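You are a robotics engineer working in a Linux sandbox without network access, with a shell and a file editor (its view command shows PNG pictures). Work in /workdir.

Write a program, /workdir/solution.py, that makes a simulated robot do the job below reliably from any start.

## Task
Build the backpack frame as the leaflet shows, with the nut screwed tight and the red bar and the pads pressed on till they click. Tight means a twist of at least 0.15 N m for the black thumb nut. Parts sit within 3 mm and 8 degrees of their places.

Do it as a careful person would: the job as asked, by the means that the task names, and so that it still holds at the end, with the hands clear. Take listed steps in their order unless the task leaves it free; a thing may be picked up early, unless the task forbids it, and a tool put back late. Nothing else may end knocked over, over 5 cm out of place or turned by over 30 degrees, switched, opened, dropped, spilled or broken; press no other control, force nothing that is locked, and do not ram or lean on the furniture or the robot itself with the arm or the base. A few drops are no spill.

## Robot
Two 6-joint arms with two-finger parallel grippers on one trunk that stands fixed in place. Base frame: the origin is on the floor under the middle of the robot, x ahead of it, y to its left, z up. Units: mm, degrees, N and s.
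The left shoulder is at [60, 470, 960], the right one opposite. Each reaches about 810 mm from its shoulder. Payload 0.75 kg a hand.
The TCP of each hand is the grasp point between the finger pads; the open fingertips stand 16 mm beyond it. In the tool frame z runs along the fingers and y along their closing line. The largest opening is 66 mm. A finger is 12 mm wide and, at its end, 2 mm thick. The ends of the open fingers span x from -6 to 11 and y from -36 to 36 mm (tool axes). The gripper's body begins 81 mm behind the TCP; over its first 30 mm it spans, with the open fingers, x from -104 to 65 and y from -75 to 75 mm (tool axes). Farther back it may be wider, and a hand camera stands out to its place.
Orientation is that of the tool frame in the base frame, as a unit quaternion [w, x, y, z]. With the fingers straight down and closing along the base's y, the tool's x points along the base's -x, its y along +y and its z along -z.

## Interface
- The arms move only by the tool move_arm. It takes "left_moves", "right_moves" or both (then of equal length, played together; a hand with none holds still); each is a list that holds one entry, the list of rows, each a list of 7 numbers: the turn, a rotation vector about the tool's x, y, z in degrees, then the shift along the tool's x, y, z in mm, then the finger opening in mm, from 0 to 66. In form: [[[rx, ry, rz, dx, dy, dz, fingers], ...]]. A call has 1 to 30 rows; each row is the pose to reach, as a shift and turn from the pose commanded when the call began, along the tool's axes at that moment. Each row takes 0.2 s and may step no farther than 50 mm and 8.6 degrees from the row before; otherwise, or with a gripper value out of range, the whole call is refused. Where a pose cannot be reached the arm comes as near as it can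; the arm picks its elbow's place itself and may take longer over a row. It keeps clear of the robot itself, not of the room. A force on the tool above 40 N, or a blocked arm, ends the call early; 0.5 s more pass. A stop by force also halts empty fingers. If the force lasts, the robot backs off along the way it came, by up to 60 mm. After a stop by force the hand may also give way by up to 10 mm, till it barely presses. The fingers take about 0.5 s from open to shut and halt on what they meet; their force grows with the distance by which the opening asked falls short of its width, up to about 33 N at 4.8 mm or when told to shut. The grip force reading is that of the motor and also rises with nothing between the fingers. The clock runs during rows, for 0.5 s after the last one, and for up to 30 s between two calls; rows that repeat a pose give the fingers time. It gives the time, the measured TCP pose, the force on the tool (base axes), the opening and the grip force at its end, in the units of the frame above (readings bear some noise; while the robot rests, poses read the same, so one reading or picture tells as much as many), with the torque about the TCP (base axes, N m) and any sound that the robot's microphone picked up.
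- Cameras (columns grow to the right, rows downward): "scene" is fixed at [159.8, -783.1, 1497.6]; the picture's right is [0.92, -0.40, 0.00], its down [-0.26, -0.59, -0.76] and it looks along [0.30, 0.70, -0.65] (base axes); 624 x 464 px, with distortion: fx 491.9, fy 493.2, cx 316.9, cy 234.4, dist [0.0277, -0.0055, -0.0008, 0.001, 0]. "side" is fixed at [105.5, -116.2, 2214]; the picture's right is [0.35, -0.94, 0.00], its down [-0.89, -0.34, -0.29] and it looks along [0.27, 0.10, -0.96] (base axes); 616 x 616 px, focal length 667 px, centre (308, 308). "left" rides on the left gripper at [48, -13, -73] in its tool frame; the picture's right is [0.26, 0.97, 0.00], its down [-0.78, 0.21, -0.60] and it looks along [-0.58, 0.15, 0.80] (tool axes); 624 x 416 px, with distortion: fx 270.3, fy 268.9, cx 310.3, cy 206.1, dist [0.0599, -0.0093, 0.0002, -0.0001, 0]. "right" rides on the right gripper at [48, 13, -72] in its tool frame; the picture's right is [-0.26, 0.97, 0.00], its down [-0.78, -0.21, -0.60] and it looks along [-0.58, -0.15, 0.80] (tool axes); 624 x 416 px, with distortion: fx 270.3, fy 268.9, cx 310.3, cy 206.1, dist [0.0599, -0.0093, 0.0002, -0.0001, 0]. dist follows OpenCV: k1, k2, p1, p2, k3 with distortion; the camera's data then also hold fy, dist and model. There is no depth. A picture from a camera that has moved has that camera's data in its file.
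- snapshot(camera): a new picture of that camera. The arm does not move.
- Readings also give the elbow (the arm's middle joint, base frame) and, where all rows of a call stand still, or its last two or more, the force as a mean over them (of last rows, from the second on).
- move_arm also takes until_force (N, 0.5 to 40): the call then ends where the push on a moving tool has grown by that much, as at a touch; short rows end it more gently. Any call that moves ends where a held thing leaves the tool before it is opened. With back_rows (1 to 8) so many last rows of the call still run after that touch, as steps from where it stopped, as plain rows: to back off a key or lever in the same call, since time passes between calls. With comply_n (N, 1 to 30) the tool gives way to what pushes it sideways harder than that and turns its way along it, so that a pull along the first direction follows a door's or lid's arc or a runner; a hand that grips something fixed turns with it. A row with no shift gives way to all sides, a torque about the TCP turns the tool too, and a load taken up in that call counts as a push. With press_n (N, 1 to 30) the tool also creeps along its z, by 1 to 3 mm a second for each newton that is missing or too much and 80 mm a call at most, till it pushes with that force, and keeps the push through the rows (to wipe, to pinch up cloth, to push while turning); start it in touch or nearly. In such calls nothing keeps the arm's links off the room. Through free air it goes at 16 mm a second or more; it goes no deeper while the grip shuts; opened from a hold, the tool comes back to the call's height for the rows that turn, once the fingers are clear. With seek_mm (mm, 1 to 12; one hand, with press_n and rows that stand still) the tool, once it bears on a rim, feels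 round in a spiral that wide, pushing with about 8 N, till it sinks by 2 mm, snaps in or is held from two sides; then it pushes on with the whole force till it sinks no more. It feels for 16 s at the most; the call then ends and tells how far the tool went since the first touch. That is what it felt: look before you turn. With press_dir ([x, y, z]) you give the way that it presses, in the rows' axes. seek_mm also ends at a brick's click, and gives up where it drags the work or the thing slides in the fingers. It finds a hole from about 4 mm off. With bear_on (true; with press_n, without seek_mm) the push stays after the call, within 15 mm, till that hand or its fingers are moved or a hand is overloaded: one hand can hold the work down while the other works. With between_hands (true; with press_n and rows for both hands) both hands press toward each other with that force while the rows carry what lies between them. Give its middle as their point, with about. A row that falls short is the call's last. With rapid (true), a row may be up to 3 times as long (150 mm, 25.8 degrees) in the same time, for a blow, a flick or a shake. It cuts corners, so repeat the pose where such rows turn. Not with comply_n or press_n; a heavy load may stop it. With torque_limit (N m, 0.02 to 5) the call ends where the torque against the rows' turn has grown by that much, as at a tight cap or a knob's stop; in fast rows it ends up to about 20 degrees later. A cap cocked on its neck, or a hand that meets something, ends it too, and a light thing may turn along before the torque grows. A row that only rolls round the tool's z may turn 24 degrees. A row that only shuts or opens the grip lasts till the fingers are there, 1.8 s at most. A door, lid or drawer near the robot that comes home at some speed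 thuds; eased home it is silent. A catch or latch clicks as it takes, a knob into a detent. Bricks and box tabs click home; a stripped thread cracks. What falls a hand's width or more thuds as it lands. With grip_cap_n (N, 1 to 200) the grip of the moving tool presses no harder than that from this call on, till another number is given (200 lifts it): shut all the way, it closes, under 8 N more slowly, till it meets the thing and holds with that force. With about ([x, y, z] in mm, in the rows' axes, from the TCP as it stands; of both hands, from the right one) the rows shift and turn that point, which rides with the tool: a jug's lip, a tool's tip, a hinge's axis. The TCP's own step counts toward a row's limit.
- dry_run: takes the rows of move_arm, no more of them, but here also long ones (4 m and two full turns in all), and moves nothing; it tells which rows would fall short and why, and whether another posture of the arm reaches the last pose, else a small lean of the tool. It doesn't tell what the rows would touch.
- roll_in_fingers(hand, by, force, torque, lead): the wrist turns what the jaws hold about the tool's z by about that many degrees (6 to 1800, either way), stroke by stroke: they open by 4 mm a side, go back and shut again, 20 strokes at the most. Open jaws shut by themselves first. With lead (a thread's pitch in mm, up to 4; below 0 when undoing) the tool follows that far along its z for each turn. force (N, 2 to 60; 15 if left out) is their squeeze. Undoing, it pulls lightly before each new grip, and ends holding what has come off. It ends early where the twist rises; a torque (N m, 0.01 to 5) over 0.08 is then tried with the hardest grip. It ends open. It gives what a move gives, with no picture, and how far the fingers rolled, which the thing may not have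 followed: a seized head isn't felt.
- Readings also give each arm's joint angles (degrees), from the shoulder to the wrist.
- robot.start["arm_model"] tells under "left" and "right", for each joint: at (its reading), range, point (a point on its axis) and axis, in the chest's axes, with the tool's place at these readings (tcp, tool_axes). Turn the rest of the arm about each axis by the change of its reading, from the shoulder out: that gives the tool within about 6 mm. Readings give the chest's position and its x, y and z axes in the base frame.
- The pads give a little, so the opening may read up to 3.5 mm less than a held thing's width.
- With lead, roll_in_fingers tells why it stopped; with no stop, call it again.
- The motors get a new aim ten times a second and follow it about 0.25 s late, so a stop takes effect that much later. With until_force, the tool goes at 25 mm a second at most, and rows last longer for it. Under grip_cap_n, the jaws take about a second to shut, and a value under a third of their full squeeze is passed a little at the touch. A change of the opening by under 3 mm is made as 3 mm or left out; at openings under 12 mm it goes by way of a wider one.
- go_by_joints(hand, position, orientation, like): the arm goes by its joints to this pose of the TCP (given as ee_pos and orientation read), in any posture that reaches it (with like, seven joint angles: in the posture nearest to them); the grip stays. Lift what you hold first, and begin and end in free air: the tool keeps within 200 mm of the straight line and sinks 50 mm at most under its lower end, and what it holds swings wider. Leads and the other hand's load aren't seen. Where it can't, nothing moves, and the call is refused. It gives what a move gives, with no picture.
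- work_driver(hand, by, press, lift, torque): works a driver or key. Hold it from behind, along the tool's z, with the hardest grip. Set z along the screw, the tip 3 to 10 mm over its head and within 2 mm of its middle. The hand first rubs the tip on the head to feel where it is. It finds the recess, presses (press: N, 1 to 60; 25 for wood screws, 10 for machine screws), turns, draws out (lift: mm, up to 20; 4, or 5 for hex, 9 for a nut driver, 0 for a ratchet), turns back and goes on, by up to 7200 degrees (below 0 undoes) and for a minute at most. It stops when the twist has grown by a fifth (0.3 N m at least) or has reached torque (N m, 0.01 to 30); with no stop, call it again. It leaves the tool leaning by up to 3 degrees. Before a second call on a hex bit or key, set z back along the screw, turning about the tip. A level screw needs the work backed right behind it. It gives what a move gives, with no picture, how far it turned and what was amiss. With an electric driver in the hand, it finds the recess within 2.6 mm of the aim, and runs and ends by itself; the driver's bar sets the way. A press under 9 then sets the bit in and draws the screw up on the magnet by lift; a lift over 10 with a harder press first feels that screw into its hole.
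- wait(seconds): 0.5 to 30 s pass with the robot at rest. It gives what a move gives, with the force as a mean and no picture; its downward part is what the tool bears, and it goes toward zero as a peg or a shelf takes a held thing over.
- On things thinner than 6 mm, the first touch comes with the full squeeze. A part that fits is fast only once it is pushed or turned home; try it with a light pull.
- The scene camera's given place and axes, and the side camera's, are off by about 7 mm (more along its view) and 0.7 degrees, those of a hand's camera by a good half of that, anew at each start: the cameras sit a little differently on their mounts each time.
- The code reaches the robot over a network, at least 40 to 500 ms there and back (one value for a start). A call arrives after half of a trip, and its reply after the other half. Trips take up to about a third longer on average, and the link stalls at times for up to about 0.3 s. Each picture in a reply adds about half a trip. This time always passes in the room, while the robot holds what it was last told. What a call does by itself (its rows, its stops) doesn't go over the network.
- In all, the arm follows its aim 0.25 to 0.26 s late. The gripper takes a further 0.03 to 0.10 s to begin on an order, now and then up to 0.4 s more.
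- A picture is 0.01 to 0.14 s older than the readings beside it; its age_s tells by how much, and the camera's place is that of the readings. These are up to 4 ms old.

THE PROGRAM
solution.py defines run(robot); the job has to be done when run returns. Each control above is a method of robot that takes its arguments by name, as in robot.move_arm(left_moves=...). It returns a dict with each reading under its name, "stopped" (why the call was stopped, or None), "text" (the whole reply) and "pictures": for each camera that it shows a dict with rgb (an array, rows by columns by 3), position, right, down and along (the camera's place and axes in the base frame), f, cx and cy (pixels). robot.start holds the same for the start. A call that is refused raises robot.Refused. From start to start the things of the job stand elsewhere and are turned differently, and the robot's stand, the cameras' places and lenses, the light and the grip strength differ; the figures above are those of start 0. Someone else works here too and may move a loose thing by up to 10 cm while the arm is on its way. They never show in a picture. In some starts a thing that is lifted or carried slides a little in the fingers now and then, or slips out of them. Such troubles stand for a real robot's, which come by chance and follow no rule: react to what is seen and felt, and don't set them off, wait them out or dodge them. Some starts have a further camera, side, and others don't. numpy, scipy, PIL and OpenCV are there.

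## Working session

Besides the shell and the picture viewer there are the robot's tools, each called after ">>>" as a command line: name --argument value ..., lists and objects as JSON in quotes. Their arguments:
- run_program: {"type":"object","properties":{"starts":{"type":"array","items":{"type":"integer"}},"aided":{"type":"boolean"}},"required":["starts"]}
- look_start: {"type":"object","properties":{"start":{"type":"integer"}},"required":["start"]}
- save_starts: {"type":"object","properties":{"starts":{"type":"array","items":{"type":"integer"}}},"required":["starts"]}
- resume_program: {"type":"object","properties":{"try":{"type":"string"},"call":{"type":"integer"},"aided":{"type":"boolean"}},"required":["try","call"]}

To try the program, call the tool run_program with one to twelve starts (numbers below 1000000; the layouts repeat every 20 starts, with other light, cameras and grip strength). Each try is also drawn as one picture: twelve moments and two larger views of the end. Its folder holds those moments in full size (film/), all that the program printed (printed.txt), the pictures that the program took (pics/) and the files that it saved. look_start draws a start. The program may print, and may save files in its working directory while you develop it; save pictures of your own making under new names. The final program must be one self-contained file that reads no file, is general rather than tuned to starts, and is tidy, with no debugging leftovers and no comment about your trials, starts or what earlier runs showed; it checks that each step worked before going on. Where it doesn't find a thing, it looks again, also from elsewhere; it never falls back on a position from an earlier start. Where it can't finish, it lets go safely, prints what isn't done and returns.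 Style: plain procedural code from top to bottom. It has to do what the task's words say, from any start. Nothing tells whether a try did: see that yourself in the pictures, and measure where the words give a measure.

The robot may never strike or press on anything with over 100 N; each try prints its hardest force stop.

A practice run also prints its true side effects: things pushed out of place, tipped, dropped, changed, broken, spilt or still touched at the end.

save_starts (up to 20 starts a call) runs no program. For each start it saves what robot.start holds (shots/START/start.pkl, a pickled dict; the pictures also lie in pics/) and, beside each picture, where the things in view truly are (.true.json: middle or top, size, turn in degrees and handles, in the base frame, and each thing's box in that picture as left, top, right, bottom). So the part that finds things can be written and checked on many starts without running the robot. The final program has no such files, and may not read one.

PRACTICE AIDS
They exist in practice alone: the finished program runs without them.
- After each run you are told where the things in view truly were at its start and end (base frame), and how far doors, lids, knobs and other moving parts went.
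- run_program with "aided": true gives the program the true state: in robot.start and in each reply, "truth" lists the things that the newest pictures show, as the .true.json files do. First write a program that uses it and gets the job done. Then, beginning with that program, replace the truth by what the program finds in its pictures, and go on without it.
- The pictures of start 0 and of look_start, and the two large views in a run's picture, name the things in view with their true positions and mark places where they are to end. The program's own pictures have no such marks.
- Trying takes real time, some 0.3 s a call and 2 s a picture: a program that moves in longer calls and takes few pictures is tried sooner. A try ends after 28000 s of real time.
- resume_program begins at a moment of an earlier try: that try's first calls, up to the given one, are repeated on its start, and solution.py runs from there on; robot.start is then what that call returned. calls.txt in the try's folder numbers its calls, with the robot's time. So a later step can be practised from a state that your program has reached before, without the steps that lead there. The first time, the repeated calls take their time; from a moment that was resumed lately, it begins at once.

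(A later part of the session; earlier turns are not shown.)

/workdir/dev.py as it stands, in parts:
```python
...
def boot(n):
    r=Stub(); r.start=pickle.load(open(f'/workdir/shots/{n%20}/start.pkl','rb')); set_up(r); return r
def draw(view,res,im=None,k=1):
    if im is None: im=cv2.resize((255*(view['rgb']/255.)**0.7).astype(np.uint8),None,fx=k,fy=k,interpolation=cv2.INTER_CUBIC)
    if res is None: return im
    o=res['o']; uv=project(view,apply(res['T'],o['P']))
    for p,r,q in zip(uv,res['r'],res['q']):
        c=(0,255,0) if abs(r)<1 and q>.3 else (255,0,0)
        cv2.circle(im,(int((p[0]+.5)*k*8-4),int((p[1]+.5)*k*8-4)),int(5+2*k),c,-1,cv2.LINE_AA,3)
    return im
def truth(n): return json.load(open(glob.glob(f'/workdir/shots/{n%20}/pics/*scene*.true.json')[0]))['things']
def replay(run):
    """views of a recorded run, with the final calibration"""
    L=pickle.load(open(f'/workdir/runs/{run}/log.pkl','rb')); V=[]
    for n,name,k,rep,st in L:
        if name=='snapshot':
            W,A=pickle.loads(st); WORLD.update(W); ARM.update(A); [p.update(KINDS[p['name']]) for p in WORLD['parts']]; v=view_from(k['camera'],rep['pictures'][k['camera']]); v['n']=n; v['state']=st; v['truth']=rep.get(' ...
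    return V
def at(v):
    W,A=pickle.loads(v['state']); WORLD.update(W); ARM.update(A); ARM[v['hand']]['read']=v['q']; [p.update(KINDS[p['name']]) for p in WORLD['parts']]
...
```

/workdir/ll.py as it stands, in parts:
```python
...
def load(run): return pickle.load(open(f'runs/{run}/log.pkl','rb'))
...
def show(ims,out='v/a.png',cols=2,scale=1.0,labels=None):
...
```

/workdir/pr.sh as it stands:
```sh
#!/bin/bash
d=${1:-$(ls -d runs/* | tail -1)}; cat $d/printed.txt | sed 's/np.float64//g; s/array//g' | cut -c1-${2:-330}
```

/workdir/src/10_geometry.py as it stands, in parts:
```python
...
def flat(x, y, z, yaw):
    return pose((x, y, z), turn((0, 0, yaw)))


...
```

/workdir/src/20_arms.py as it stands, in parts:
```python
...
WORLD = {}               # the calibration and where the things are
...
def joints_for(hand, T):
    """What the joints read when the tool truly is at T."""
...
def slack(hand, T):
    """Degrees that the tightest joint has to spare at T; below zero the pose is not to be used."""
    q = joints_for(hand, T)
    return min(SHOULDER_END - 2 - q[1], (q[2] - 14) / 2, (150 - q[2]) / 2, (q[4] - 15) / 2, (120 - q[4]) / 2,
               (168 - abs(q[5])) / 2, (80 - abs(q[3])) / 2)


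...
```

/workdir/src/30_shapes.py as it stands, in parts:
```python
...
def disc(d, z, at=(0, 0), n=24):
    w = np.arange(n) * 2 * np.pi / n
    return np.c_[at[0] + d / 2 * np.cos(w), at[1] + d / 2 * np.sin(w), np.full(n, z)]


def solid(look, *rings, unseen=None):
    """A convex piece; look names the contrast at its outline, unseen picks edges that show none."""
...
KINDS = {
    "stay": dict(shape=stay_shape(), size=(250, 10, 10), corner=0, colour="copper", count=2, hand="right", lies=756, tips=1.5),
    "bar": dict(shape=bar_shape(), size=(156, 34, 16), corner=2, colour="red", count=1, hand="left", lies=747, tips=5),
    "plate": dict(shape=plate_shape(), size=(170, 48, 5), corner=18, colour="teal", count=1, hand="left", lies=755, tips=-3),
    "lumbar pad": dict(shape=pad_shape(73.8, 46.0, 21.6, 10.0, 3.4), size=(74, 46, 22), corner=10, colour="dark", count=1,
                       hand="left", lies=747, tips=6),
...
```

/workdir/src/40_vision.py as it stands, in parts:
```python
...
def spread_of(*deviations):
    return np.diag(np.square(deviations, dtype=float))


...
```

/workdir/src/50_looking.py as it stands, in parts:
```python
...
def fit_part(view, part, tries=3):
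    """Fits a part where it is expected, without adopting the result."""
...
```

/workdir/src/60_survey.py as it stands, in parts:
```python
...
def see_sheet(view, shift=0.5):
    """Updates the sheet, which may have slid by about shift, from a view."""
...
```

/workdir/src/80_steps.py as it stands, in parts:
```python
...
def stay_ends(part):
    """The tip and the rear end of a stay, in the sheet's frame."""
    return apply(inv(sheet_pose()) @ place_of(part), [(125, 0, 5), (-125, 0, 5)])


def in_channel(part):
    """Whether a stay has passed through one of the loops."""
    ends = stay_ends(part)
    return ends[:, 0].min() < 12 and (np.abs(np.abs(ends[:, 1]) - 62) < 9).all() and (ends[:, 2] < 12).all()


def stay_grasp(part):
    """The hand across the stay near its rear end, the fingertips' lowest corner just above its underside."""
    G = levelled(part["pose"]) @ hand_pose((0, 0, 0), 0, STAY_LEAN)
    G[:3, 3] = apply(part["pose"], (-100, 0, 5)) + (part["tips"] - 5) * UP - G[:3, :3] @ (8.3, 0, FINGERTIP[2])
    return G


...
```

```bash
cd /workdir; ls -la --time-style=full-iso runs/023_*/printed.txt runs/023_*/state_job0.pkl; ./pr.sh runs/023_start4 200 | sed -n '1,/Trying/p' | grep -v "held\|sheet True" | head -90
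```

```text
-rw-r--r-- 1 agent agent  17079 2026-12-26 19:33:46.955731204 +0000 runs/023_start14/printed.txt
-rw-r--r-- 1 agent agent 826866 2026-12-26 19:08:56.885921125 +0000 runs/023_start14/state_job0.pkl
-rw-r--r-- 1 agent agent   1210 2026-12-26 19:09:37.167670055 +0000 runs/023_start18/printed.txt
-rw-r--r-- 1 agent agent 826866 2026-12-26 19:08:52.442255106 +0000 runs/023_start18/state_job0.pkl
-rw-r--r-- 1 agent agent  11590 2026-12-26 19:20:10.087696750 +0000 runs/023_start4/printed.txt
-rw-r--r-- 1 agent agent 826866 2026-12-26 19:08:51.264706824 +0000 runs/023_start4/state_job0.pkl
  survey left 4 
     bar [ 587.3  212.1  747.8]/0.1/3.3 0.87 
     plate [ 582.1  297.9  756.6]/-0.1/0.6 0.98 
     lumbar pad [ 375.8  141.5  747.0]/95.4/7.1 0.88 
     shoulder pad [ 451.0  332.6  749.8]/112.8/0.3 0.93 
     shoulder pad [ 357.3  355.7  747.5]/127.4/7.2 0.86 
     nut [ 470.7  190.3  748.6]/-0.0/0.7 0.88
  survey right 4 
     stay [ 601.2 -462.3  755.3]/24.9/0.7 0.97 
     stay [ 574.7 -407.8  756.7]/24.7/0.8 0.96
==== stay
checkpoint job0 43 t 86.7
   47 again stay 100 0.88 [-0.0 -0.2 -2.0  0.0 -0.4  0.5] 2.0 [ 574.8 -408.0  754.7]/25.2/0.4 | [575, -406, 761]/115/90 [600, -460, 761]/115/90
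   49 again stay 78 0.99 [ 0.2  0.1 -0.1  0.0  0.0  0.0] 0.3 [ 574.9 -407.8  754.6]/25.2/0.4 | [575, -406, 761]/115/90 [600, -460, 761]/115/90
   54 grip miss [ 0.5  0.2  0.2] open 34 lean 20 w 8.4 q5 -51
   61 stay 38 0.84 [-0.2 -1.3  0.0 -0.0 -0.1 -0.5] [ 44.3 -61.4   9.9] [294.3 -62.0  10.8] F [-2.6 -1.6  2.2]
   64 stay 36 0.83 [-0.1 -0.3 -0.6 -0.0 -0.2  0.1] [ -5.5 -62.4   5.1] [244.5 -60.9   6.0] F [-6.7 -2.6  2.7]
   66 stay 65 0.89 [ 0.4  0.4 -0.4  0.0  0.1  0.2] [-97.3 -63.5   4.2] [152.7 -63.0   5.9] F [-6.3 -5.2  2.1]
   68 stay 59 0.85 [-0.3 -0.1 -0.0 -0.0  0.1  0.0] [-137.0  -62.6    3.1] [113.0 -61.4   6.4] F [-7.0 -6.2  2.7]
   68 release [-11.9 -62.0  -0.3]/-179.7/0.8
   72 again stay 78 1.00 [-0.0  0.1 -2.1  0.0  0.1 -0.1] 2.1 [459.7  -9.0 741.1]/90.0/0.9 | [458, -7, 749]/-180/90 [600, -460, 761]/115/90
==== stay
checkpoint job1 72 t 137.4
  slide [521.2 -20.5 -90.2] [501.2 -20.5 -95.2] 3
   80 grip miss [ 1.7  1.0  0.5] open 32 lean 0 w 19.2 q5 50
   89 again stay 99 0.88 [-0.4  0.3 -0.6  0.0 -0.7  0.3] 0.8 [ 600.7 -462.3  754.7]/25.2/0.0 | [441, -4, 749]/176/90 [600, -460, 761]/115/90
   91 again stay 80 0.99 [-0.4  0.4  0.7  0.0  0.4  0.0] 0.9 [ 600.2 -462.1  755.4]/25.2/0.4 | [441, -4, 749]/176/90 [600, -460, 761]/115/90
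   98 grip miss [ 0.5  1.0  0.4] open 34 lean 20 w 8.4 q5 -57
   104 stay 38 0.90 [ 0.2 -0.4 -0.7 -0.0 -0.2 -0.6] [ 45.2  64.1   8.6] [ 295.2   62.0    9.9] F [-7.3 -1.7  3.4]
   107 stay 36 0.88 [-0.2  0.1 -0.1  0.0  0.0 -0.0] [-3.5 62.0  4.6] [ 246.5   61.1    7.5] F [-8.3 -2.3  2.5]
   109 stay 64 0.93 [ 0.1 -0.5 -0.5 -0.0 -0.1  0.6] [-98.5  61.5   3.9] [ 151.5   62.9    5.5] F [-10.5  -6.1   2.9]
   111 stay 59 0.89 [-0.1  0.2 -0.3  0.0  0.0  0.0] [-136.3   62.3    5.2] [ 113.7   62.4    6.0] F [-11.8  -8.1   1.7]
   111 release [-11.3  62.4   0.6]/-180.0/0.3
   115 again stay 77 1.00 [-0.0  0.8 -2.3  0.0  0.1 -0.1] 2.5 [565.7 -13.3 741.8]/85.7/0.4 | [442, -2, 749]/176/90 [564, -11, 749]/176/90
==== bar
checkpoint job2 115 t 208.2
  slide [503.6 -20.2 -94.2] [ 463.6   -0.2 -169.2] 16
   126 grip miss [ 1.1  1.6  0.4] open 32 lean 0 w 19.2 q5 53
  slide [ 456.3  -22.2 -142.8] [ 466.3    7.8 -167.8] 6
   137 grip miss [ 1.5  2.6  0.2] open 32 lean 0 w 19.2 q5 92
   145 again bar 123 0.76 [ 0.4 -1.9 -0.4 -2.9 -0.7 -0.1] 2.0 [ 586.8  213.8  747.4]/-0.0/0.3 | [585, 215, 756]/-90/0
   152 grip miss [ 0.4 -1.3  0.2] open 50 lean 0 w 32.6 q5 -24
      off [-0.4 -0.4 46.2  0.1 -0.1 -0.6]
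      off [ 0.5  0.6 15.2 -0.1 -0.0 -0.3]
   166 lowered [-0.0  0.0  0.7  0.2 -0.1 -0.1] F [ 0.4 -0.6  4.2] q5 20
   < 168 move_arm ['heard: snap'] w 32.6 65.8
   168 release [122.2   0.0  -0.5]/89.7/0.2
==== plate
checkpoint job3 170 t 309.3
  slide [ 464.9    8.9 -167.9] [ 374.9  -71.1 -102.9] 14
   177 grip miss [ 2.2  2.1  0.2] open 32 lean 0 w 19.2 q5 123
  slide [ 391.6  -71.5 -127.7] [ 371.6  -71.5 -102.7] 6
   193 grip miss [ 0.8 -1.3  0.2] open 32 lean 0 w 19.2 q5 81
   201 again plate 163 1.00 [-0.4  1.5  0.0 -0.1 -0.1  0.1] 1.5 [ 581.7  299.3  756.7]/-0.0/0.4 | [580, 300, 758]/-90/0
   204 grip miss [ 1.0  1.6  0.3] open 64 lean 0 w 46.8 q5 -17
      off [ 2.0  0.6 35.5 -0.1 -0.2  0.1]
      off [-0.8 -0.3 18.2  0.0  0.1 -0.0]
      off [ 0.3 -0.2  6.7 -0.1  0.2 -0.0]
   221 lowered [-0.5  0.4  0.5  0.1 -0.1 -0.2] F [ 0.1  1.0  6.2] q5 -39
   221 release [-82.4  -0.5  13.5]/89.8/0.2
   225 seated 140 1.00 [ 0.1 -0.5  0.5  0.2  0.4  0.0] [-0.4 -0.0  1.0  0.3  0.3 -0.2] | [387, 9, 759]/-104/0
==== nut
checkpoint job4 225 t 401.1
   228 again nut 42 1.00 [-1.4  2.2  0.7  0.6 -1.2  0.0] 2.7 [ 469.3  192.4  749.3]/0.0/0.7 | [468, 193, 754]/90/0
   231 grip miss [ 2.0  1.8  0.4] open 41 lean 0 w 24.4 q5 -3
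   235 sheet False 28 1.00 [ 0.2 -0.6 -0.1  0.0 -0.0 -0.1] -> [ 369.4  -71.6  743.3 -103.4] [368, -71, 755]/-103/0
Trying again: the sheet is not where it was
```

```bash
cd /workdir && ./pr.sh runs/023_start14 200 | grep -v "held True\|sheet True\|seated\|off " | head -130
```

```text
  survey left 4 
     bar [ 519.6  284.4  747.1]/-177.2/4.0 0.92 
     plate [ 625.4  352.6  755.7]/0.6/0.2 0.98 
     lumbar pad [ 413.7  212.7  746.3]/165.2/7.4 0.80 
     shoulder pad [ 492.7  354.8  748.0]/90.5/1.3 0.95 
     shoulder pad [ 490.5  432.8  742.8]/166.2/2.5 0.94 
     nut [ 624.4  215.5  744.8]/0.3/35.4 0.81
  survey right 4 
     stay [ 569.3 -332.0  754.8]/165.7/0.3 0.97 
     stay [ 555.0 -390.4  754.1]/165.9/0.2 0.97
==== stay
checkpoint job0 43 t 93.1
  slide [567.2  32.0 -89.5] [ 547.2   32.0 -104.5] 4
   52 grip miss [ 1.2  1.2  0.4] open 32 lean 0 w 19.3 q5 51
   61 again stay 108 0.89 [-0.3 -0.7  0.2 -0.0 -0.0  0.0] 0.8 [ 568.9 -332.6  755.0]/-14.3/0.2 | [569, -334, 761]/75/90 [554, -392, 761]/75/90
   63 again stay 100 0.99 [-0.0  0.0 -0.1  0.0  0.2  0.1] 0.1 [ 568.9 -332.5  754.9]/-14.2/0.4 | [569, -334, 761]/75/90 [554, -392, 761]/75/90
   69 grip miss [ 0.9  0.3  0.5] open 34 lean 20 w 8.4 q5 64
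   76 stay 37 0.97 [-1.1 -0.2  0.9 -0.0 -0.5  0.2] [ 46.2 -63.0  10.8] [296.1 -61.4  11.1] F [-4.1 -2.4  3.8]
   81 stay 35 0.85 [-0.1  0.1 -1.3  0.0 -0.3  0.1] [ -5.0 -63.0   3.6] [245.0 -62.7   5.0] F [-5.5 -4.3  2.6]
   83 stay 65 0.91 [ 0.4  0.2 -1.4  0.0  0.1  0.0] [-96.4 -61.6   3.5] [153.6 -61.6   5.5] F [-7.6 -4.9  1.3]
   85 stay 62 0.88 [-0.3 -0.0 -0.7 -0.0  0.2 -0.1] [-134.4  -62.2    0.6] [115.6 -61.3   5.5] F [-7.4 -7.4  2.4]
   85 release [ -9.3 -61.8  -1.9]/-179.8/1.1
   89 again stay 81 1.00 [-0.0 -0.2 -1.2 -0.0  0.5 -0.2] 1.3 [ 492.5   59.1  739.7]/75.6/1.6 | [496, 61, 749]/165/90 [554, -392, 761]/75/90
Trying again: the stay is not home in its pocket
   93 again stay 87 0.99 [ 2.6 -0.1 -1.1  0.0  0.8 -0.1] 2.8 [ 493.2   61.5  738.6]/75.5/2.4 | [496, 61, 749]/165/90 [554, -392, 761]/75/90
   95 again stay 82 1.00 [-0.4  1.1  0.4  0.0 -0.4  0.7] 1.3 [ 492.1   61.5  739.0]/76.2/2.0 | [496, 61, 749]/165/90 [554, -392, 761]/75/90
   105 grip miss [ 0.6 -0.3  0.3] open 34 lean 20 w 8.4 q5 -43
   107 stay 63 0.88 [-0.3  0.1 -1.0  0.0  0.2 -0.1] [-137.0  -62.0    2.5] [113.0 -60.7   6.4] F [ 9.4  9.4 -6.1]
   107 release [-11.9 -61.3  -0.5]/-179.7/0.9
   111 again stay 78 1.00 [-0.0 -0.2 -1.6  0.0  0.3 -0.1] 1.6 [ 495.1   64.2  740.8]/75.1/1.2 | [498, 64, 749]/165/90 [554, -392, 761]/75/90
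==== stay
checkpoint job1 111 t 210.9
  slide [ 551.3   37.3 -104.9] [ 511.3   27.3 -124.9] 5
   119 grip miss [ 1.3  1.5  0.2] open 32 lean 0 w 19.3 q5 69
   128 again stay 108 0.89 [-0.6 -0.2  0.3 -0.0 -0.3  0.0] 0.7 [ 554.3 -390.4  754.3]/-14.1/0.0 | [470, 72, 749]/145/90 [554, -392, 761]/75/90
   130 again stay 106 1.00 [-0.6 -0.2  0.9 -0.0  0.6  0.1] 1.1 [ 553.8 -390.5  755.3]/-14.1/0.6 | [470, 72, 749]/145/90 [554, -392, 761]/75/90
   137 grip miss [ 0.5 -0.1  0.2] open 34 lean 20 w 8.4 q5 62
   145 stay 36 0.95 [-0.6 -0.5  0.4 -0.0 -0.3 -0.1] [ 45.3  61.8  10.2] [ 295.3   61.6   11.5] F [-5.3 -1.5  2.5]
   150 stay 39 0.90 [-0.2 -1.3  0.1 -0.0 -0.2 -0.4] [-4.1 64.1  4.7] [ 245.9   60.9    6.4] F [-5.4 -4.5  2.9]
   152 stay 64 0.89 [ 0.3 -0.2 -0.4  0.0  0.1 -0.0] [-97.3  63.3   4.4] [ 152.7   62.4    6.2] F [-6.8 -6.2  1.1]
   154 stay 61 0.89 [-0.1 -0.0 -0.7  0.0  0.1  0.0] [-135.2   64.0    3.2] [ 114.7   62.9    5.4] F [-8.4 -7.5  3.7]
   154 release [-10.2  63.4  -0.7]/179.8/0.5
   158 again stay 79 0.99 [-0.0  1.5 -1.4  0.0  0.4  0.4] 2.1 [ 570.8    4.4  740.8]/56.2/0.9 | [472, 75, 749]/146/90 [574, 5, 749]/146/90
==== bar
checkpoint job2 158 t 292.5
  slide [ 513.0   31.2 -124.0] [ 513.0   51.2 -164.0] 9
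   167 grip miss [ 0.7 -0.6  0.3] open 32 lean 0 w 19.3 q5 74
   175 again bar 122 0.78 [-0.6  0.2 -0.9  3.4 -0.4  0.1] 1.3 [ 518.8  284.3  746.1]/-177.1/1.2 | [524, 283, 756]/92/0
   181 grip miss [ 1.2 -0.8  0.4] open 50 lean 0 w 32.5 q5 152
   194 lowered [-0.2  0.3  0.5  0.0 -0.0  0.1] F [-0.2 -0.4  6.6] q5 16
   < 195 move_arm ['heard: snap'] w 32.5 66.1
   195 release [121.9   0.0  -0.7]/89.9/0.2
==== plate
checkpoint job3 197 t 365.6
  slide [ 511.8   51.1 -163.7] [421.8  11.1 -83.7] 17
   203 grip miss [ 0.9  2.3  0.3] open 32 lean 0 w 19.0 q5 120
   212 again plate 174 1.00 [-0.5  0.0 -0.5  0.0  0.0  0.0] 0.7 [ 624.9  352.6  755.2]/0.6/0.2 | [630, 350, 758]/-90/0
   218 grip miss [ 1.6 -0.8  0.4] open 64 lean 0 w 46.8 q5 -16
   233 lowered [-0.1  0.4  0.4 -0.0 -0.1  0.0] F [-0.9  1.8  6.6] q5 -56
   233 release [-82.4  -0.1  13.4]/90.0/0.2
==== nut
checkpoint job4 237 t 437.3
   240 again nut 39 0.81 [-2.0  2.4  2.0 -0.2  0.1 -0.0] 3.8 [ 622.4  216.3  747.8]/0.3/35.1 | [627, 211, 752]/81/36
   242 again nut 39 0.86 [ 0.1  0.4  0.7  0.4 -0.2 -0.0] 0.8 [ 622.5  216.2  748.6]/0.2/35.5 | [627, 211, 752]/81/36
   248 grip miss [ 0.6 -0.9  0.1] open 41 lean 17 w 23.5 q5 -153
   253 release [-154.2  132.6    6.0]/-156.0/35.9
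  laid down nut [ 536.0  176.0  739.8]/120.0/0.0
Trying again: the nut cannot be fitted as it is held
   258 again nut 41 1.00 [-0.2 -1.3  0.8 -1.7  0.3  0.0] 1.5 [ 537.2  176.5  740.5]/120.0/1.7 | [541, 174, 746]/74/0
   261 grip miss [ 1.4  2.0  0.5] open 41 lean 0 w 23.5 q5 -5
   275 lowered [ 0.5  0.3  7.1 -0.1  0.4  0.0] F [-0.3  0.3  8.3] q5 -124
   279 turned 0.11 q5 149 tcp [-81.8   1.1  43.3]
   289 turned 0.06 q5 149 tcp [-82.1   0.4  42.8]
   300 turned 0.06 q5 149 tcp [-82.6  -0.0  41.6]
   310 turned 0.03 q5 149 tcp [-82.4  -0.2  41.3]
   321 turned 0.09 q5 149 tcp [-82.7  -0.7  40.4]
   330 turned 0.06 q5 150 tcp [-83.2  -0.2  37.6]
   355 turned 0.13 q5 149 tcp [-81.6   1.7  39.0]
   383 turned 0.34 q5 148 tcp [-82.8  -0.1  38.2]
   396 turned 0.43 q5 -96 tcp [-81.2  -0.6  37.6]
==== lumbar pad
checkpoint job5 398 t 746.1
   401 again lumbar pad 102 0.99 [ 0.2 -1.0  0.7 -9.2  0.9  0.1] 1.2 [ 413.8  213.6  747.1]/165.2/16.5 | [417, 210, 757]/-105/17
   408 grip miss [ 0.8  0.9  0.2] open 62 lean 17 w 45.1 q5 -42
   422 lowered [ 0.1 -0.8  1.9 -0.1 -0.0  0.1] F [-7.3  8.8  5.9] q5 -60
   < 423 move_arm ['heard: snap'] w 45.1 66.1
   423 release [-18.8  -0.0   0.7]/-90.0/0.1
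==== shoulder pad
checkpoint job6 425 t 794.5
  slide [419.5  12.7 -84.8] [ 459.5   62.7 -164.8] 17
   435 grip miss [ 0.7 -0.5  0.1] open 32 lean 0 w 19.3 q5 24
   444 again shoulder pad 78 0.99 [ 0.3  0.3  0.5  0.5 -1.1  0.2] 0.7 [ 492.4  355.1  748.5]/90.6/1.9 | [498, 353, 757]/-90/0 [497, 432, 749]/-15/0
   448 grip miss [ 1.1  1.3  0.2] open 48 lean 0 w 31.1 q5 71
   461 lowered [-0.4  0.5  2.7  0.0 -0.1 -0.3] F [-1.9  1.7  6.2] q5 -70
   < 462 move_arm ['heard: snap'] w 31.1 66.1
   462 release [ 62.2  27.3   0.7]/-0.2/0.3
==== shoulder pad
checkpoint job7 464 t 869.0
   467 again shoulder pad 77 0.99 [ 0.8 -1.0 -1.5 -0.6 -0.7 -0.4] 2.0 [ 490.0  433.8  741.2]/165.8/2.1 | [407, 20, 753]/15/0 [497, 432, 749]/-15/0
   471 grip miss [ 2.6  1.6  0.2] open 48 lean 0 w 31.1 q5 6
   490 lowered [-0.2 -0.0  1.8 -0.1  0.1 -0.1] F [-1.6  1.8  6.4] q5 -68
   < 491 move_arm ['heard: snap'] w 31.1 66.1
   491 release [ 62.2 -26.9  -0.2]/-0.1/0.2
checkpoint job8 493 t 921.7
  slide [ 457.4   63.0 -164.8] [567.4  33.0 -89.8] 16
   504 grip miss [ 1.1 -0.1  0.1] open 32 lean 0 w 19.3 q5 118
  slide [ 512.6   18.5 -116.5] [562.6  28.5 -91.5] 6
   517 grip miss [ 0.7  1.5  0.3] open 32 lean 0 w 19.3 q5 79
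The frame is built.
```

```bash
cd /workdir && cat > t.py <<'E'
exec(open('dev.py').read())
boot(0)
for n in range(20):
    for t in truth(n):
        if t['name']=='frame stay':
            out=[]
            for f in (0,180):
                T=flat(*t['centre'][:2],756,t['yaw']+90+f); p=dict(KINDS['stay'],pose=T); G=stay_grasp(p)
                out.append('%6.1f %s'%(slack('right',G),joints_for('right',G).round(0).astype(int)))
            print(n,t['centre'][:2],t['yaw'],*out)
E
python t.py; ./pr.sh runs/023_start14 200 | sed -n '/job0/,/job1/p' | grep -n "sheet" | head -30
```

```text
0 [585.0, -385.0] 66.0  -11.4 [   1   90    0    9  108 -153]    7.8 [ 22  42  97 -29  31  70]
0 [560.0, -440.0] 66.0  -11.4 [  -3   90    0    7  109 -158]    4.6 [ 16  37 107 -32  24  68]
1 [492.0, -385.0] 98.0  -11.4 [  10   90    0    1  110 -178]   -4.1 [ 13  27 126 -15   7  19]
1 [500.0, -445.0] 98.0  -11.4 [  5  90   0  -1 110 176]   -3.9 [  0  28 126  21   7 -28]
2 [505.0, -365.0] 89.0  -11.4 [   9   90    0    4  110 -169]   -1.1 [ 21  30 121 -35  13  56]
2 [504.0, -425.0] 89.0  -11.4 [   4   90    0    2  110 -175]   -3.3 [ 10  28 125 -26   8  36]
3 [594.0, -354.0] 97.0  -11.5 [  11   90    0    1  110 -176]    2.1 [ 15  39 102  -8  19  15]
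3 [601.0, -413.0] 97.0  -11.5 [   6   90    0    0  110  179]    1.7 [  6  39 103   2  18  -3]
4 [575.0, -406.0] 115.0  -11.4 [ 11  90   0  -5 110 166]    2.7 [ -1  37 106  25  20 -49]
4 [600.0, -460.0] 115.0  -11.5 [  7  90   0  -7 109 160]    5.4 [ -9  41  99  26  26 -56]
5 [577.0, -288.0] 105.0  -11.5 [  18   90    0    1  110 -176]    2.1 [ 21  39 102  -7  19  12]
5 [593.0, -346.0] 105.0  -11.5 [ 14  90   0  -1 110 178]    1.9 [ 12  39 102   3  19  -5]
6 [554.0, -297.0] 107.0  -11.4 [  19   90    0    1  110 -178]    0.5 [ 20  36 108  -4  16   7]
6 [572.0, -354.0] 107.0  -11.4 [ 14  90   0  -1 110 177]    0.7 [ 11  37 107   8  16 -13]
7 [484.0, -422.0] 90.0   -3.7 [   5   78   25    2   98 -175]   -4.2 [ 11  26 129 -33   7  43]
7 [484.0, -482.0] 90.0   -5.4 [ -1  77  26   0  97 179]   -5.1 [ -3  26 130  11   5 -13]
8 [558.0, -279.0] 78.0  -11.4 [  13   90    0    9  108 -153]    7.8 [ 34  42  96 -29  31  69]
8 [545.0, -338.0] 78.0  -11.4 [   9   90    0    7  109 -158]    4.6 [ 27  37 106 -32  24  67]
9 [505.0, -336.0] 101.0  -11.4 [  15   90    0    2  110 -175]   -2.5 [ 20  30 121 -18  10  26]
9 [516.0, -395.0] 101.0  -11.4 [  10   90    0    0  110  179]   -3.0 [  8  30 121   6   9  -8]
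10 [501.0, -360.0] 103.0  -11.4 [  14   90    0    0  110 -179]   -3.5 [ 15  29 123  -4   8   5]
10 [514.0, -419.0] 103.0  -11.4 [  8  90   0  -2 110 175]   -2.8 [  3  29 122  22   9 -31]
11 [475.0, -302.0] 96.0  -11.4 [  18   90    0    4  110 -168]   -1.0 [ 31  29 122 -40  13  63]
11 [481.0, -362.0] 96.0   -3.0 [  12   81   17    2  102 -174]   -3.5 [ 20  27 127 -35   8  47]
12 [558.0, -375.0] 70.0  -11.4 [   3   90    0    8  109 -155]    5.9 [ 24  38 104 -32  27  71]
12 [538.0, -431.0] 70.0  -11.4 [  -2   90    0    7  109 -160]    2.8 [ 17  34 113 -35  21  68]
13 [591.0, -419.0] 68.0  -11.4 [  -1   90    0    7  109 -158]    6.1 [ 17  41  99 -28  27  62]
13 [568.0, -475.0] 68.0  -11.4 [  -6   90    0    6  109 -163]    3.1 [  9  37 107 -29  21  57]
14 [569.0, -334.0] 75.0  -11.4 [   8   90    0    8  109 -156]    6.5 [ 27  41  99 -29  28  67]
14 [554.0, -392.0] 75.0  -11.4 [   3   90    0    6  109 -161]    3.5 [ 20  36 108 -32  22  63]
15 [551.0, -286.0] 66.0  -11.4 [  10   90    0   12  107 -144]   11.3 [ 37  44  92 -29  38  83]
15 [526.0, -340.0] 66.0  -11.4 [   6   90    0   10  108 -149]    7.8 [ 32  38 104 -34  31  85]
16 [511.0, -371.0] 83.0  -11.4 [   7   90    0    5  110 -165]    0.5 [ 23  31 118 -38  16  65]
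16 [504.0, -430.0] 83.0  -11.4 [   2   90    0    3  110 -171]   -2.1 [ 12  29 124 -37  11  54]
17 [546.0, -338.0] 106.0  -11.4 [  15   90    0    0  110  179]   -0.7 [ 15  34 112   2  14  -3]
17 [562.0, -396.0] 106.0  -11.4 [ 10  90   0  -2 110 174]    0.0 [  5  35 111  15  15 -25]
18 [491.0, -273.0] 106.0  -11.4 [  22   90    0    2  110 -173]   -1.6 [ 29  31 118 -22  12  34]
18 [507.0, -331.0] 106.0  -11.4 [  17   90    0    0  110 -179]   -2.7 [ 18  30 120  -4  10   6]
19 [546.0, -305.0] 110.0  -11.4 [  19   90    0    0  110  179]   -0.2 [ 18  35 110   2  15  -4]
19 [567.0, -361.0] 110.0  -11.4 [ 14  90   0  -2 110 174]    0.7 [  8  36 108  14  16 -24]
3:   46 sheet True 348 0.96 [ 0.1 -0.3  0.3 -0.1  0.0 -0.0] -> [567.2  31.7 742.8 -89.5] [570, 30, 755]/-90/0
5:   57 sheet True 339 1.00 [-0.3 -1.1 -0.2 -0.1  0.1  0.0] -> [ 548.9   32.3  742.8 -103.9] [552, 31, 755]/-104/0
10:   76 sheet True 351 0.99 [ 0.2 -0.0 -0.0 -0.1 -0.0 -0.0] -> [ 548.9   32.0  742.8 -104.0] [552, 31, 755]/-104/0
12:   81 sheet True 350 0.99 [-0.4  0.2  0.1  0.0 -0.0  0.1] -> [ 549.2   32.4  742.8 -103.9] [552, 31, 755]/-104/0
14:   83 sheet True 350 0.99 [ 0.1  0.2  0.1  0.0 -0.0  0.0] -> [ 549.4   32.2  742.8 -103.9] [552, 31, 755]/-104/0
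16:   85 sheet True 354 0.98 [-2.6 -0.2  0.1  0.0 -0.0 -0.5] -> [ 549.8   34.8  742.8 -104.4] [552, 34, 755]/-105/0
19:   89 sheet True 254 0.98 [-0.2 -0.2  0.1 -0.1  0.0 -0.0] -> [ 549.7   34.9  742.8 -104.4] [552, 34, 755]/-105/0
25:   107 sheet True 344 0.97 [-2.2  0.7 -0.1 -0.0 -0.0 -0.7] -> [ 551.1   36.9  742.8 -105.1] [554, 36, 755]/-105/0
28:   111 sheet True 251 0.98 [-0.3 -0.0 -0.2 -0.0 -0.1  0.1] -> [ 551.3   37.3  742.9 -104.9] [554, 36, 755]/-105/0
```

```bash
cd /workdir && grep -n "def slack" -A6 src_old/*.py; grep -n "def stay_grasp" -B2 -A22 src_old/*.py | cut -c1-190; python - <<'E'
import pickle
s=pickle.load(open('shots/0/start.pkl','rb')); print(s['arm_model']['right']['range'])
E
```

```text
src_old/20_arms.py:87:def slack(hand, T):
src_old/20_arms.py-88-    """Degrees that the tightest joint has to spare at T; below zero the pose is not to be used."""
src_old/20_arms.py-89-    q = joints_for(hand, T)
src_old/20_arms.py-90-    return min(SHOULDER_END - 2 - q[1], (q[2] - 14) / 2, (150 - q[2]) / 2, (q[4] - 15) / 2, (120 - q[4]) / 2,
src_old/20_arms.py-91-               (168 - abs(q[5])) / 2, (80 - abs(q[3])) / 2)
src_old/20_arms.py-92-
src_old/20_arms.py-93-
[[-175.0, 175.0], [-104.0, 70.0], [0.0, 0.0], [2.0, 178.0], [-175.0, 175.0], [-105.0, 126.0], [-175.0, 175.0]]
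```

```bash
cd /workdir && grep -n "stay" src_old/*.py | cut -c1-200 | head -40; for r in runs/0{0,1,2}*; do echo $r $(grep -c "stay" $r/printed.txt); done
```

```text
src_old/10_geometry.py:1:"""Builds the backpack frame: two stays, the red bar, the hip plate, the nut and three pads.
src_old/30_shapes.py:70:def stay_shape():
src_old/30_shapes.py:97:    "stay": dict(shape=stay_shape(), size=(250, 10, 10), corner=0, colour="copper", count=2, hand="right", lies=756),
src_old/50_looking.py:150:    roll = 1e-3 if name == "stay" else np.degrees(7 / kind["size"][1])
runs/002_start9
runs/003_start0 1
runs/004_start10 0
runs/005_start2 0
runs/005_start3 0
runs/005_start6 0
runs/006_start3 0
runs/007_start3 0
runs/008_start3 0
runs/009_start18 7
runs/009_start8 5
runs/010_start15 7
runs/010_start8 7
runs/011_start18 0
runs/012_start18 0
runs/013_start18 8
runs/014_start18 5
runs/015_start18 0
runs/016_start18 0
runs/017_start18 0
runs/018_start18 0
runs/019_start18 0
runs/020_start18 0
runs/021_start18 0
runs/022_start0 18
runs/023_start14 23
runs/023_start18 6
runs/023_start4 18grep: runs/002_start9/printed.txt: No such file or directory
```

```bash
cd /workdir && grep -n "def stay_grasp" -A16 runs/013_start18/solution.py | cut -c1-200; grep -n "def grip_stay\|def pick_stay\|def take_stay" -A28 runs/013_start18/solution.py | cut -c1-200; ./pr.sh runs/013_start18 200 | head -50
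```

```text
1035:def pick_stay(robot,part,lean=15,back=25,depth=3.5):
1036-    hand='right'
1037-    if abs(wrap(yaw_of(part['pose'])-bearing(hand,part['pose'][:3,3])))>90: part['pose']=part['pose']@flat(0,0,0,180)
1038-    v=look_at(robot,hand,apply(part['pose'],(-105,0,5)),150,yaw_of(part['pose'])); part['spread']=spread_of(3,3,3,1e-3,1,1); f=fit_part(v,part,3); adopt_part(part,f)
1039-    print('  look',brief(f),part['pose'][:3,3],yaw_of(part['pose']),tilt_of(part['pose']),tru(robot,'frame stay'))
1040-    v=look_at(robot,hand,apply(part['pose'],(-90,0,5)),150,yaw_of(part['pose'])+70); f=fit_part(v,part,3); adopt_part(part,f)
1041-    print('  look',brief(f),part['pose'][:3,3],yaw_of(part['pose']),tilt_of(part['pose']))
1042-    a=np.radians(lean); G=levelled(part['pose'])@hand_pose((0,0,0),0,lean)
1043-    G[:3,3]=apply(part['pose'],(-125+back,0,5))-depth*UP-G[:3,:3]@(8.3,0,TIP)
1044-    travel(robot,hand,raised(G,25),opening=36)
1045-    print('  settle',settle(robot,hand,raised(G,4),side=1,along=.7,angle=.7)); move(robot,hand,G,2); print('  miss',miss_of(hand,G))
1046-    print('  width',set_fingers(robot,hand,0),miss_of(hand,G))
1047-    X=inv(tool(hand))@part['pose']; X[1,3]=0
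1048-    part.update(state='held',hand=hand,pose=X,spread=spread_of(2,2,2,1e-3,.7,1))
1049-    move(robot,hand,raised(G,55),8)
1050-def stay_goal(part,tip,v,high=0,pitch=0):
1051-    """tool pose that puts the tip at u=tip"""
1052-    S=sheet_pose()@flat(tip,v,high,180)@twist(np.array([0,0,0,0,pitch,0]))@pose((-125,0,0))
1053-    return S@inv(part['pose'])
1054-def eye(robot,part,u=None,v=0,d=150):
1055-    if u is not None: 
1056-        T=vantage('left',apply(sheet_pose(),(u,v,0)),d,yaw_of(sheet_pose())); travel(robot,'left',T,opening=66)
1057-    w=look(robot,'left'); doubt_sheet(2,1); f=fit_sheet(w); adopt_sheet(f); print('  sheet',brief(f),WORLD['x'][SHEET_AT])
1058-    print('  before',*rel(part)); f=fit_part(w,part,3); adopt_part(part,f); print('  stay',brief(f)); print('  after ',*rel(part))
1059-def main(robot):
1060-    restore(robot); note(robot.start)
1061-    p=part_named('stay'); pick_stay(robot,p); V=-62
1062-    G=stay_goal(p,45,V,4,0.4); print(slack('right',G)); travel(robot,'right',G,clear=815)
1063-    settle(robot,'right',G); eye(robot,p,0,V)
  look (96, (0.85), ([-0.84,  4.36, -0.78,  0.02,  0.11,  0.87])) [ 488.33 -273.18  755.58] 15.878087263423632 0.33678841992800923 [([491.0, -273.0, 761.0], 106.0, 90), ([507.0, -331.0, 761.0], 106.0,
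  look (119, (0.83), ([-0.45,  0.58,  1.05,  0.07, -0.48,  0.03])) [ 487.94 -272.94  756.55] 15.887395591116322 0.17621805522163841
  settle True
  miss ((1.2340589074147401), (0.4113399018904147), (0.16543753247450688))
  width 8.6 ((1.0483006190571817), (0.7903440045470234), (0.12797908261508292))
3.6073423696201345
  sheet (241, (1.0), ([ 0.01, -0.08, -0.10, -0.00, -0.00,  0.00])) [ 432.54   89.75  743.65 -104.41]
  before tip [ 46.05 -62.61   7.57] rear [296.04 -62.86  10.26]
  stay (66, (0.79), ([-1.60,  0.23, -0.63,  0.00, -0.13, -0.07]))
  after  tip [ 47.60 -62.67   7.26] rear [297.59 -63.20   9.38]
checkpoint hover 86
True
  sheet (243, (1.0), ([ 0.11,  0.06,  0.15,  0.02, -0.03, -0.00])) [ 432.51   89.73  743.66 -104.41]
  before tip [ 35.16 -62.25   4.52] rear [285.14 -62.24   7.50]
  stay (72, (0.8), ([-0.68, -0.50, -0.13,  0.01,  0.01, -0.19]))
  after  tip [ 35.71 -61.53   4.32] rear [285.69 -62.38   7.24]
[-5.00 -6.80  2.10]
  sheet (241, (0.99), ([ 0.07,  0.01,  0.03,  0.01, -0.01, -0.01])) [ 432.49   89.71  743.66 -104.41]
  before tip [ -9.49 -61.08   4.66] rear [240.51 -62.36   5.47]
  stay (80, (0.84), ([ 0.01, -0.27, -0.58,  0.06, -0.15,  0.05]))
  after  tip [ -9.38 -61.01   4.49] rear [240.62 -62.14   4.79]
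   < 93 move_arm None ['right hand out of reach, approached as far as the arm can: row 13 (row 13: the arm would meet the other arm; short by 7.0 mm and 0.0 degrees)']
[-4.40 -7.40  2.00]
  sheet (346, (1.0), ([-0.06,  0.12, -0.10, -0.02,  0.01, -0.00])) [ 432.65   89.71  743.66 -104.41]
  before tip [-86.04 -63.71   3.57] rear [163.94 -62.62   6.30]
  stay (62, (0.89), ([-0.04, -0.30,  0.03,  0.02, -0.08,  0.02]))
  after  tip [-86.02 -63.59   3.76] rear [163.97 -62.52   6.13]
[ -6.00 -10.30   1.60]
  sheet (342, (0.98), ([-0.51,  0.04, -0.11, -0.02,  0.03, -0.04])) [ 432.82   90.11  743.67 -104.45]
  before tip [-135.14  -61.46    2.19] rear [114.83 -61.68   5.76]
  stay (61, (0.86), ([-0.10, -0.45, -0.01,  0.07,  0.12, -0.07]))
  after  tip [-135.07  -61.06    1.90] rear [114.89 -61.68   5.97]
[-6.20 -9.60  2.00]
  sheet (348, (0.97), ([-5.03,  1.00, -0.09, -0.02,  0.03, -0.34])) [ 434.97   94.58  743.68 -104.79]
  before tip [-135.11  -62.35    2.47] rear [114.86 -61.07   5.73]
  stay (65, (0.89), ([-0.04, -0.41,  0.04,  0.06,  0.03, -0.01]))
  after  tip [-135.09  -62.10    2.42] rear [114.88 -60.97   5.80]
  sheet (351, (0.98), ([-0.41,  0.02, -0.06, -0.01,  0.02,  0.02])) [ 435.08   94.91  743.69 -104.77]
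  before tip [-136.14  -63.42    3.56] rear [113.84 -61.54   5.89]
  stay (69, (0.94), ([ 0.06, -0.91, -0.56,  0.26, -0.34, -0.13]))
  after  tip [-136.05  -62.63    3.84] rear [113.95 -61.50   4.89]
checkpoint stay1 105
```

```bash
cd /workdir && cat > t.py <<'E'
exec(open('dev.py').read())
boot(0)
def shape(dd):
    rings = [disc(d, x, (0, 5), 16)[:, [2, 0, 1]] for d, x in ((6.8, -125), (dd, -121.8), (dd, 121.8), (6.8, 125))]
    return [solid("copper", *rings)]
ims=[]
for run,ns in (('022_start0',(70,100,103,107,111)),('023_start4',(72,104,111,115)),('023_start14',(89,111,145,154,158))):
    V=replay(run)
    for v in V:
        if v['n'] in ns:
            at(v); see_sheet(v,2)
            for p in WORLD['parts']:
                if p['name']=='stay' and p['state']!='held' and in_channel(p):
                    side=np.sign(stay_ends(p)[0,1]); out=[]
                    for dd in (9.3,9.5,9.7):
                        p.update(state='fitted',pose=flat(-11.5,62*side,0,180),spread=spread_of(3,2,4,0,.05,.5),shape=shape(dd))
                        f=fit_part(v,p); out.append(f['x'][:3])
                    p.update(spread=spread_of(3,2,.2,0,.05,.5)); f=fit_part(v,p)
                    print(run,v['n'],v['hand'],side,'%d %.2f'%(f['met'],f['share']),*out,'fixed z',f['x'][:3])
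                    if v['n'] in (70,103,89,154): ims.append(draw(v,f,k=1))
ll.show(np.vstack([np.hstack(ims[:2]),np.hstack(ims[2:4])]))
E
python t.py
```

```text
022_start0 70 right -1.0 83 1.00 [-0.52 -0.56  2.50] [ 0.08 -0.77  0.78] [ 0.78 -1.03 -1.26] fixed z [ 0.39 -0.91 -0.10]
022_start0 100 left -1.0 18 1.00 [ 0.13 -0.12  0.84] [ 0.03 -0.14  0.73] [-0.38  0.08  0.47] fixed z [-0.76  0.17  0.09]
022_start0 103 left -1.0 19 1.00 [ 0.26 -0.04  0.65] [ 0.13 -0.02  0.54] [-0.29  0.09  0.16] fixed z [-0.45  0.14  0.04]
022_start0 107 left -1.0 20 1.00 [ 0.32 -0.13  0.72] [ 0.12 -0.07  0.54] [-0.31  0.08  0.17] fixed z [-0.48  0.14  0.04]
022_start0 111 right -1.0 49 1.00 [ 0.02 -1.66  2.34] [ 0.01 -0.56  0.92] [-0.01  0.78 -0.77] fixed z [-0.02  0.26 -0.09]
022_start0 111 right 1.0 78 1.00 [-0.60  1.05  2.11] [ 0.09  0.85  0.36] [ 0.79  0.62 -1.47] fixed z [ 0.27  0.80 -0.12]
023_start4 72 right -1.0 81 1.00 [-0.01  0.01  2.64] [-0.02 -0.21  0.40] [-0.02 -0.44 -1.74] fixed z [-0.04 -0.30 -0.14]
023_start4 104 left -1.0 9 1.00 [-0.01 -0.51  1.71] [-0.00 -0.13  0.88] [ 0.00  0.27 -0.02] fixed z [ 0.00  0.27  0.00]
023_start4 111 left -1.0 12 1.00 [-0.01 -0.46  1.75] [-0.00 -0.08  0.90] [ 0.00  0.42 -0.17] fixed z [ 0.00  0.34 -0.01]
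023_start4 115 right 1.0 80 1.00 [-0.01  1.06  2.60] [-0.01  0.82  0.23] [-0.02  0.58 -1.97] fixed z [-0.04  0.76 -0.15]
023_start4 115 right -1.0 36 1.00 [ 0.03 -1.65  2.06] [ 0.02 -0.79  0.97] [-0.00  0.18 -0.31] fixed z [-0.01 -0.04 -0.03]
023_start14 89 right -1.0 81 1.00 [-0.01 -0.03  3.23] [-0.01 -0.22  1.08] [-0.02 -0.41 -1.09] fixed z [-0.03 -0.34 -0.12]
023_start14 111 right -1.0 80 0.99 [-0.01 -0.40  3.47] [-0.01 -0.57  1.38] [-0.02 -0.75 -0.80] fixed z [-0.03 -0.69 -0.10]
023_start14 145 left -1.0 10 0.68 [-0.09  0.11 -0.11] [-0.01  0.19 -0.08] [ 0.00  0.24  0.05] fixed z [-0.12  0.26  0.02]
023_start14 154 left -1.0 11 0.65 [-0.14  0.02 -0.08] [-0.13 -0.00 -0.00] [-0.15  0.00  0.11] fixed z [-0.29  0.01  0.03]
023_start14 158 right -1.0 41 1.00 [ 0.03 -1.90  1.73] [ 0.01 -0.87  0.62] [-0.01  0.25 -0.63] fixed z [-0.02 -0.22 -0.10]
023_start14 158 right 1.0 80 0.98 [-0.01 -0.44  3.27] [-0.01 -0.65  1.22] [-0.01 -0.82 -1.05] fixed z [-0.03 -0.77 -0.12]Traceback (most recent call last):
  File "/workdir/t.py", line 21, in <module>
    ll.show(np.vstack([np.hstack(ims[:2]),np.hstack(ims[2:4])]))
    ~~~~~~~^^^^^^^^^^^^^^^^^^^^^^^^^^^^^^^^^^^^^^^^^^^^^^^^^^^^^
  File "/workdir/ll.py", line 20, in show
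    M[k//cols*h:k//cols*h+i.shape[0],k%cols*w:k%cols*w+i.shape[1]]=i
    ~^^^^^^^^^^^^^^^^^^^^^^^^^^^^^^^^^^^^^^^^^^^^^^^^^^^^^^^^^^^^^
ValueError: could not broadcast input array from shape (1248,3) into shape (1248,3,3)
```

```bash
cd /workdir && cat ll.py | head -30; sed -i 's/^ll.show.*/ll.show(ims)/' t.py && python t.py >/dev/null
```

```text
import pickle,sys,cv2,numpy as np
def load(run): return pickle.load(open(f'runs/{run}/log.pkl','rb'))
def pics(run):
    out={}; last=None
    for tag,r,c in load(run):
        if 'snap' in tag:
            cam=tag.split('_')[1]
            k=tag[5:]
            while k in out: k+='+'
            out[k]=dict(r['pictures'][cam],read=last,cam=cam,truth=r.get('truth'))
        else: last=r
    return out
def show(ims,out='v/a.png',cols=2,scale=1.0,labels=None):
    ims=[cv2.resize(i,None,fx=scale,fy=scale,interpolation=cv2.INTER_AREA if scale<1 else cv2.INTER_CUBIC) for i in ims]
    h=max(i.shape[0] for i in ims); w=max(i.shape[1] for i in ims); rows=(len(ims)+cols-1)//cols
    M=np.zeros((rows*h,cols*w,3),np.uint8)
    for k,i in enumerate(ims):
        i=np.ascontiguousarray(i)
        if labels: cv2.putText(i,str(labels[k]),(3,14),0,0.5,(255,255,0),1)
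        M[k//cols*h:k//cols*h+i.shape[0],k%cols*w:k%cols*w+i.shape[1]]=i
    cv2.imwrite(out,M[...,::-1])
```

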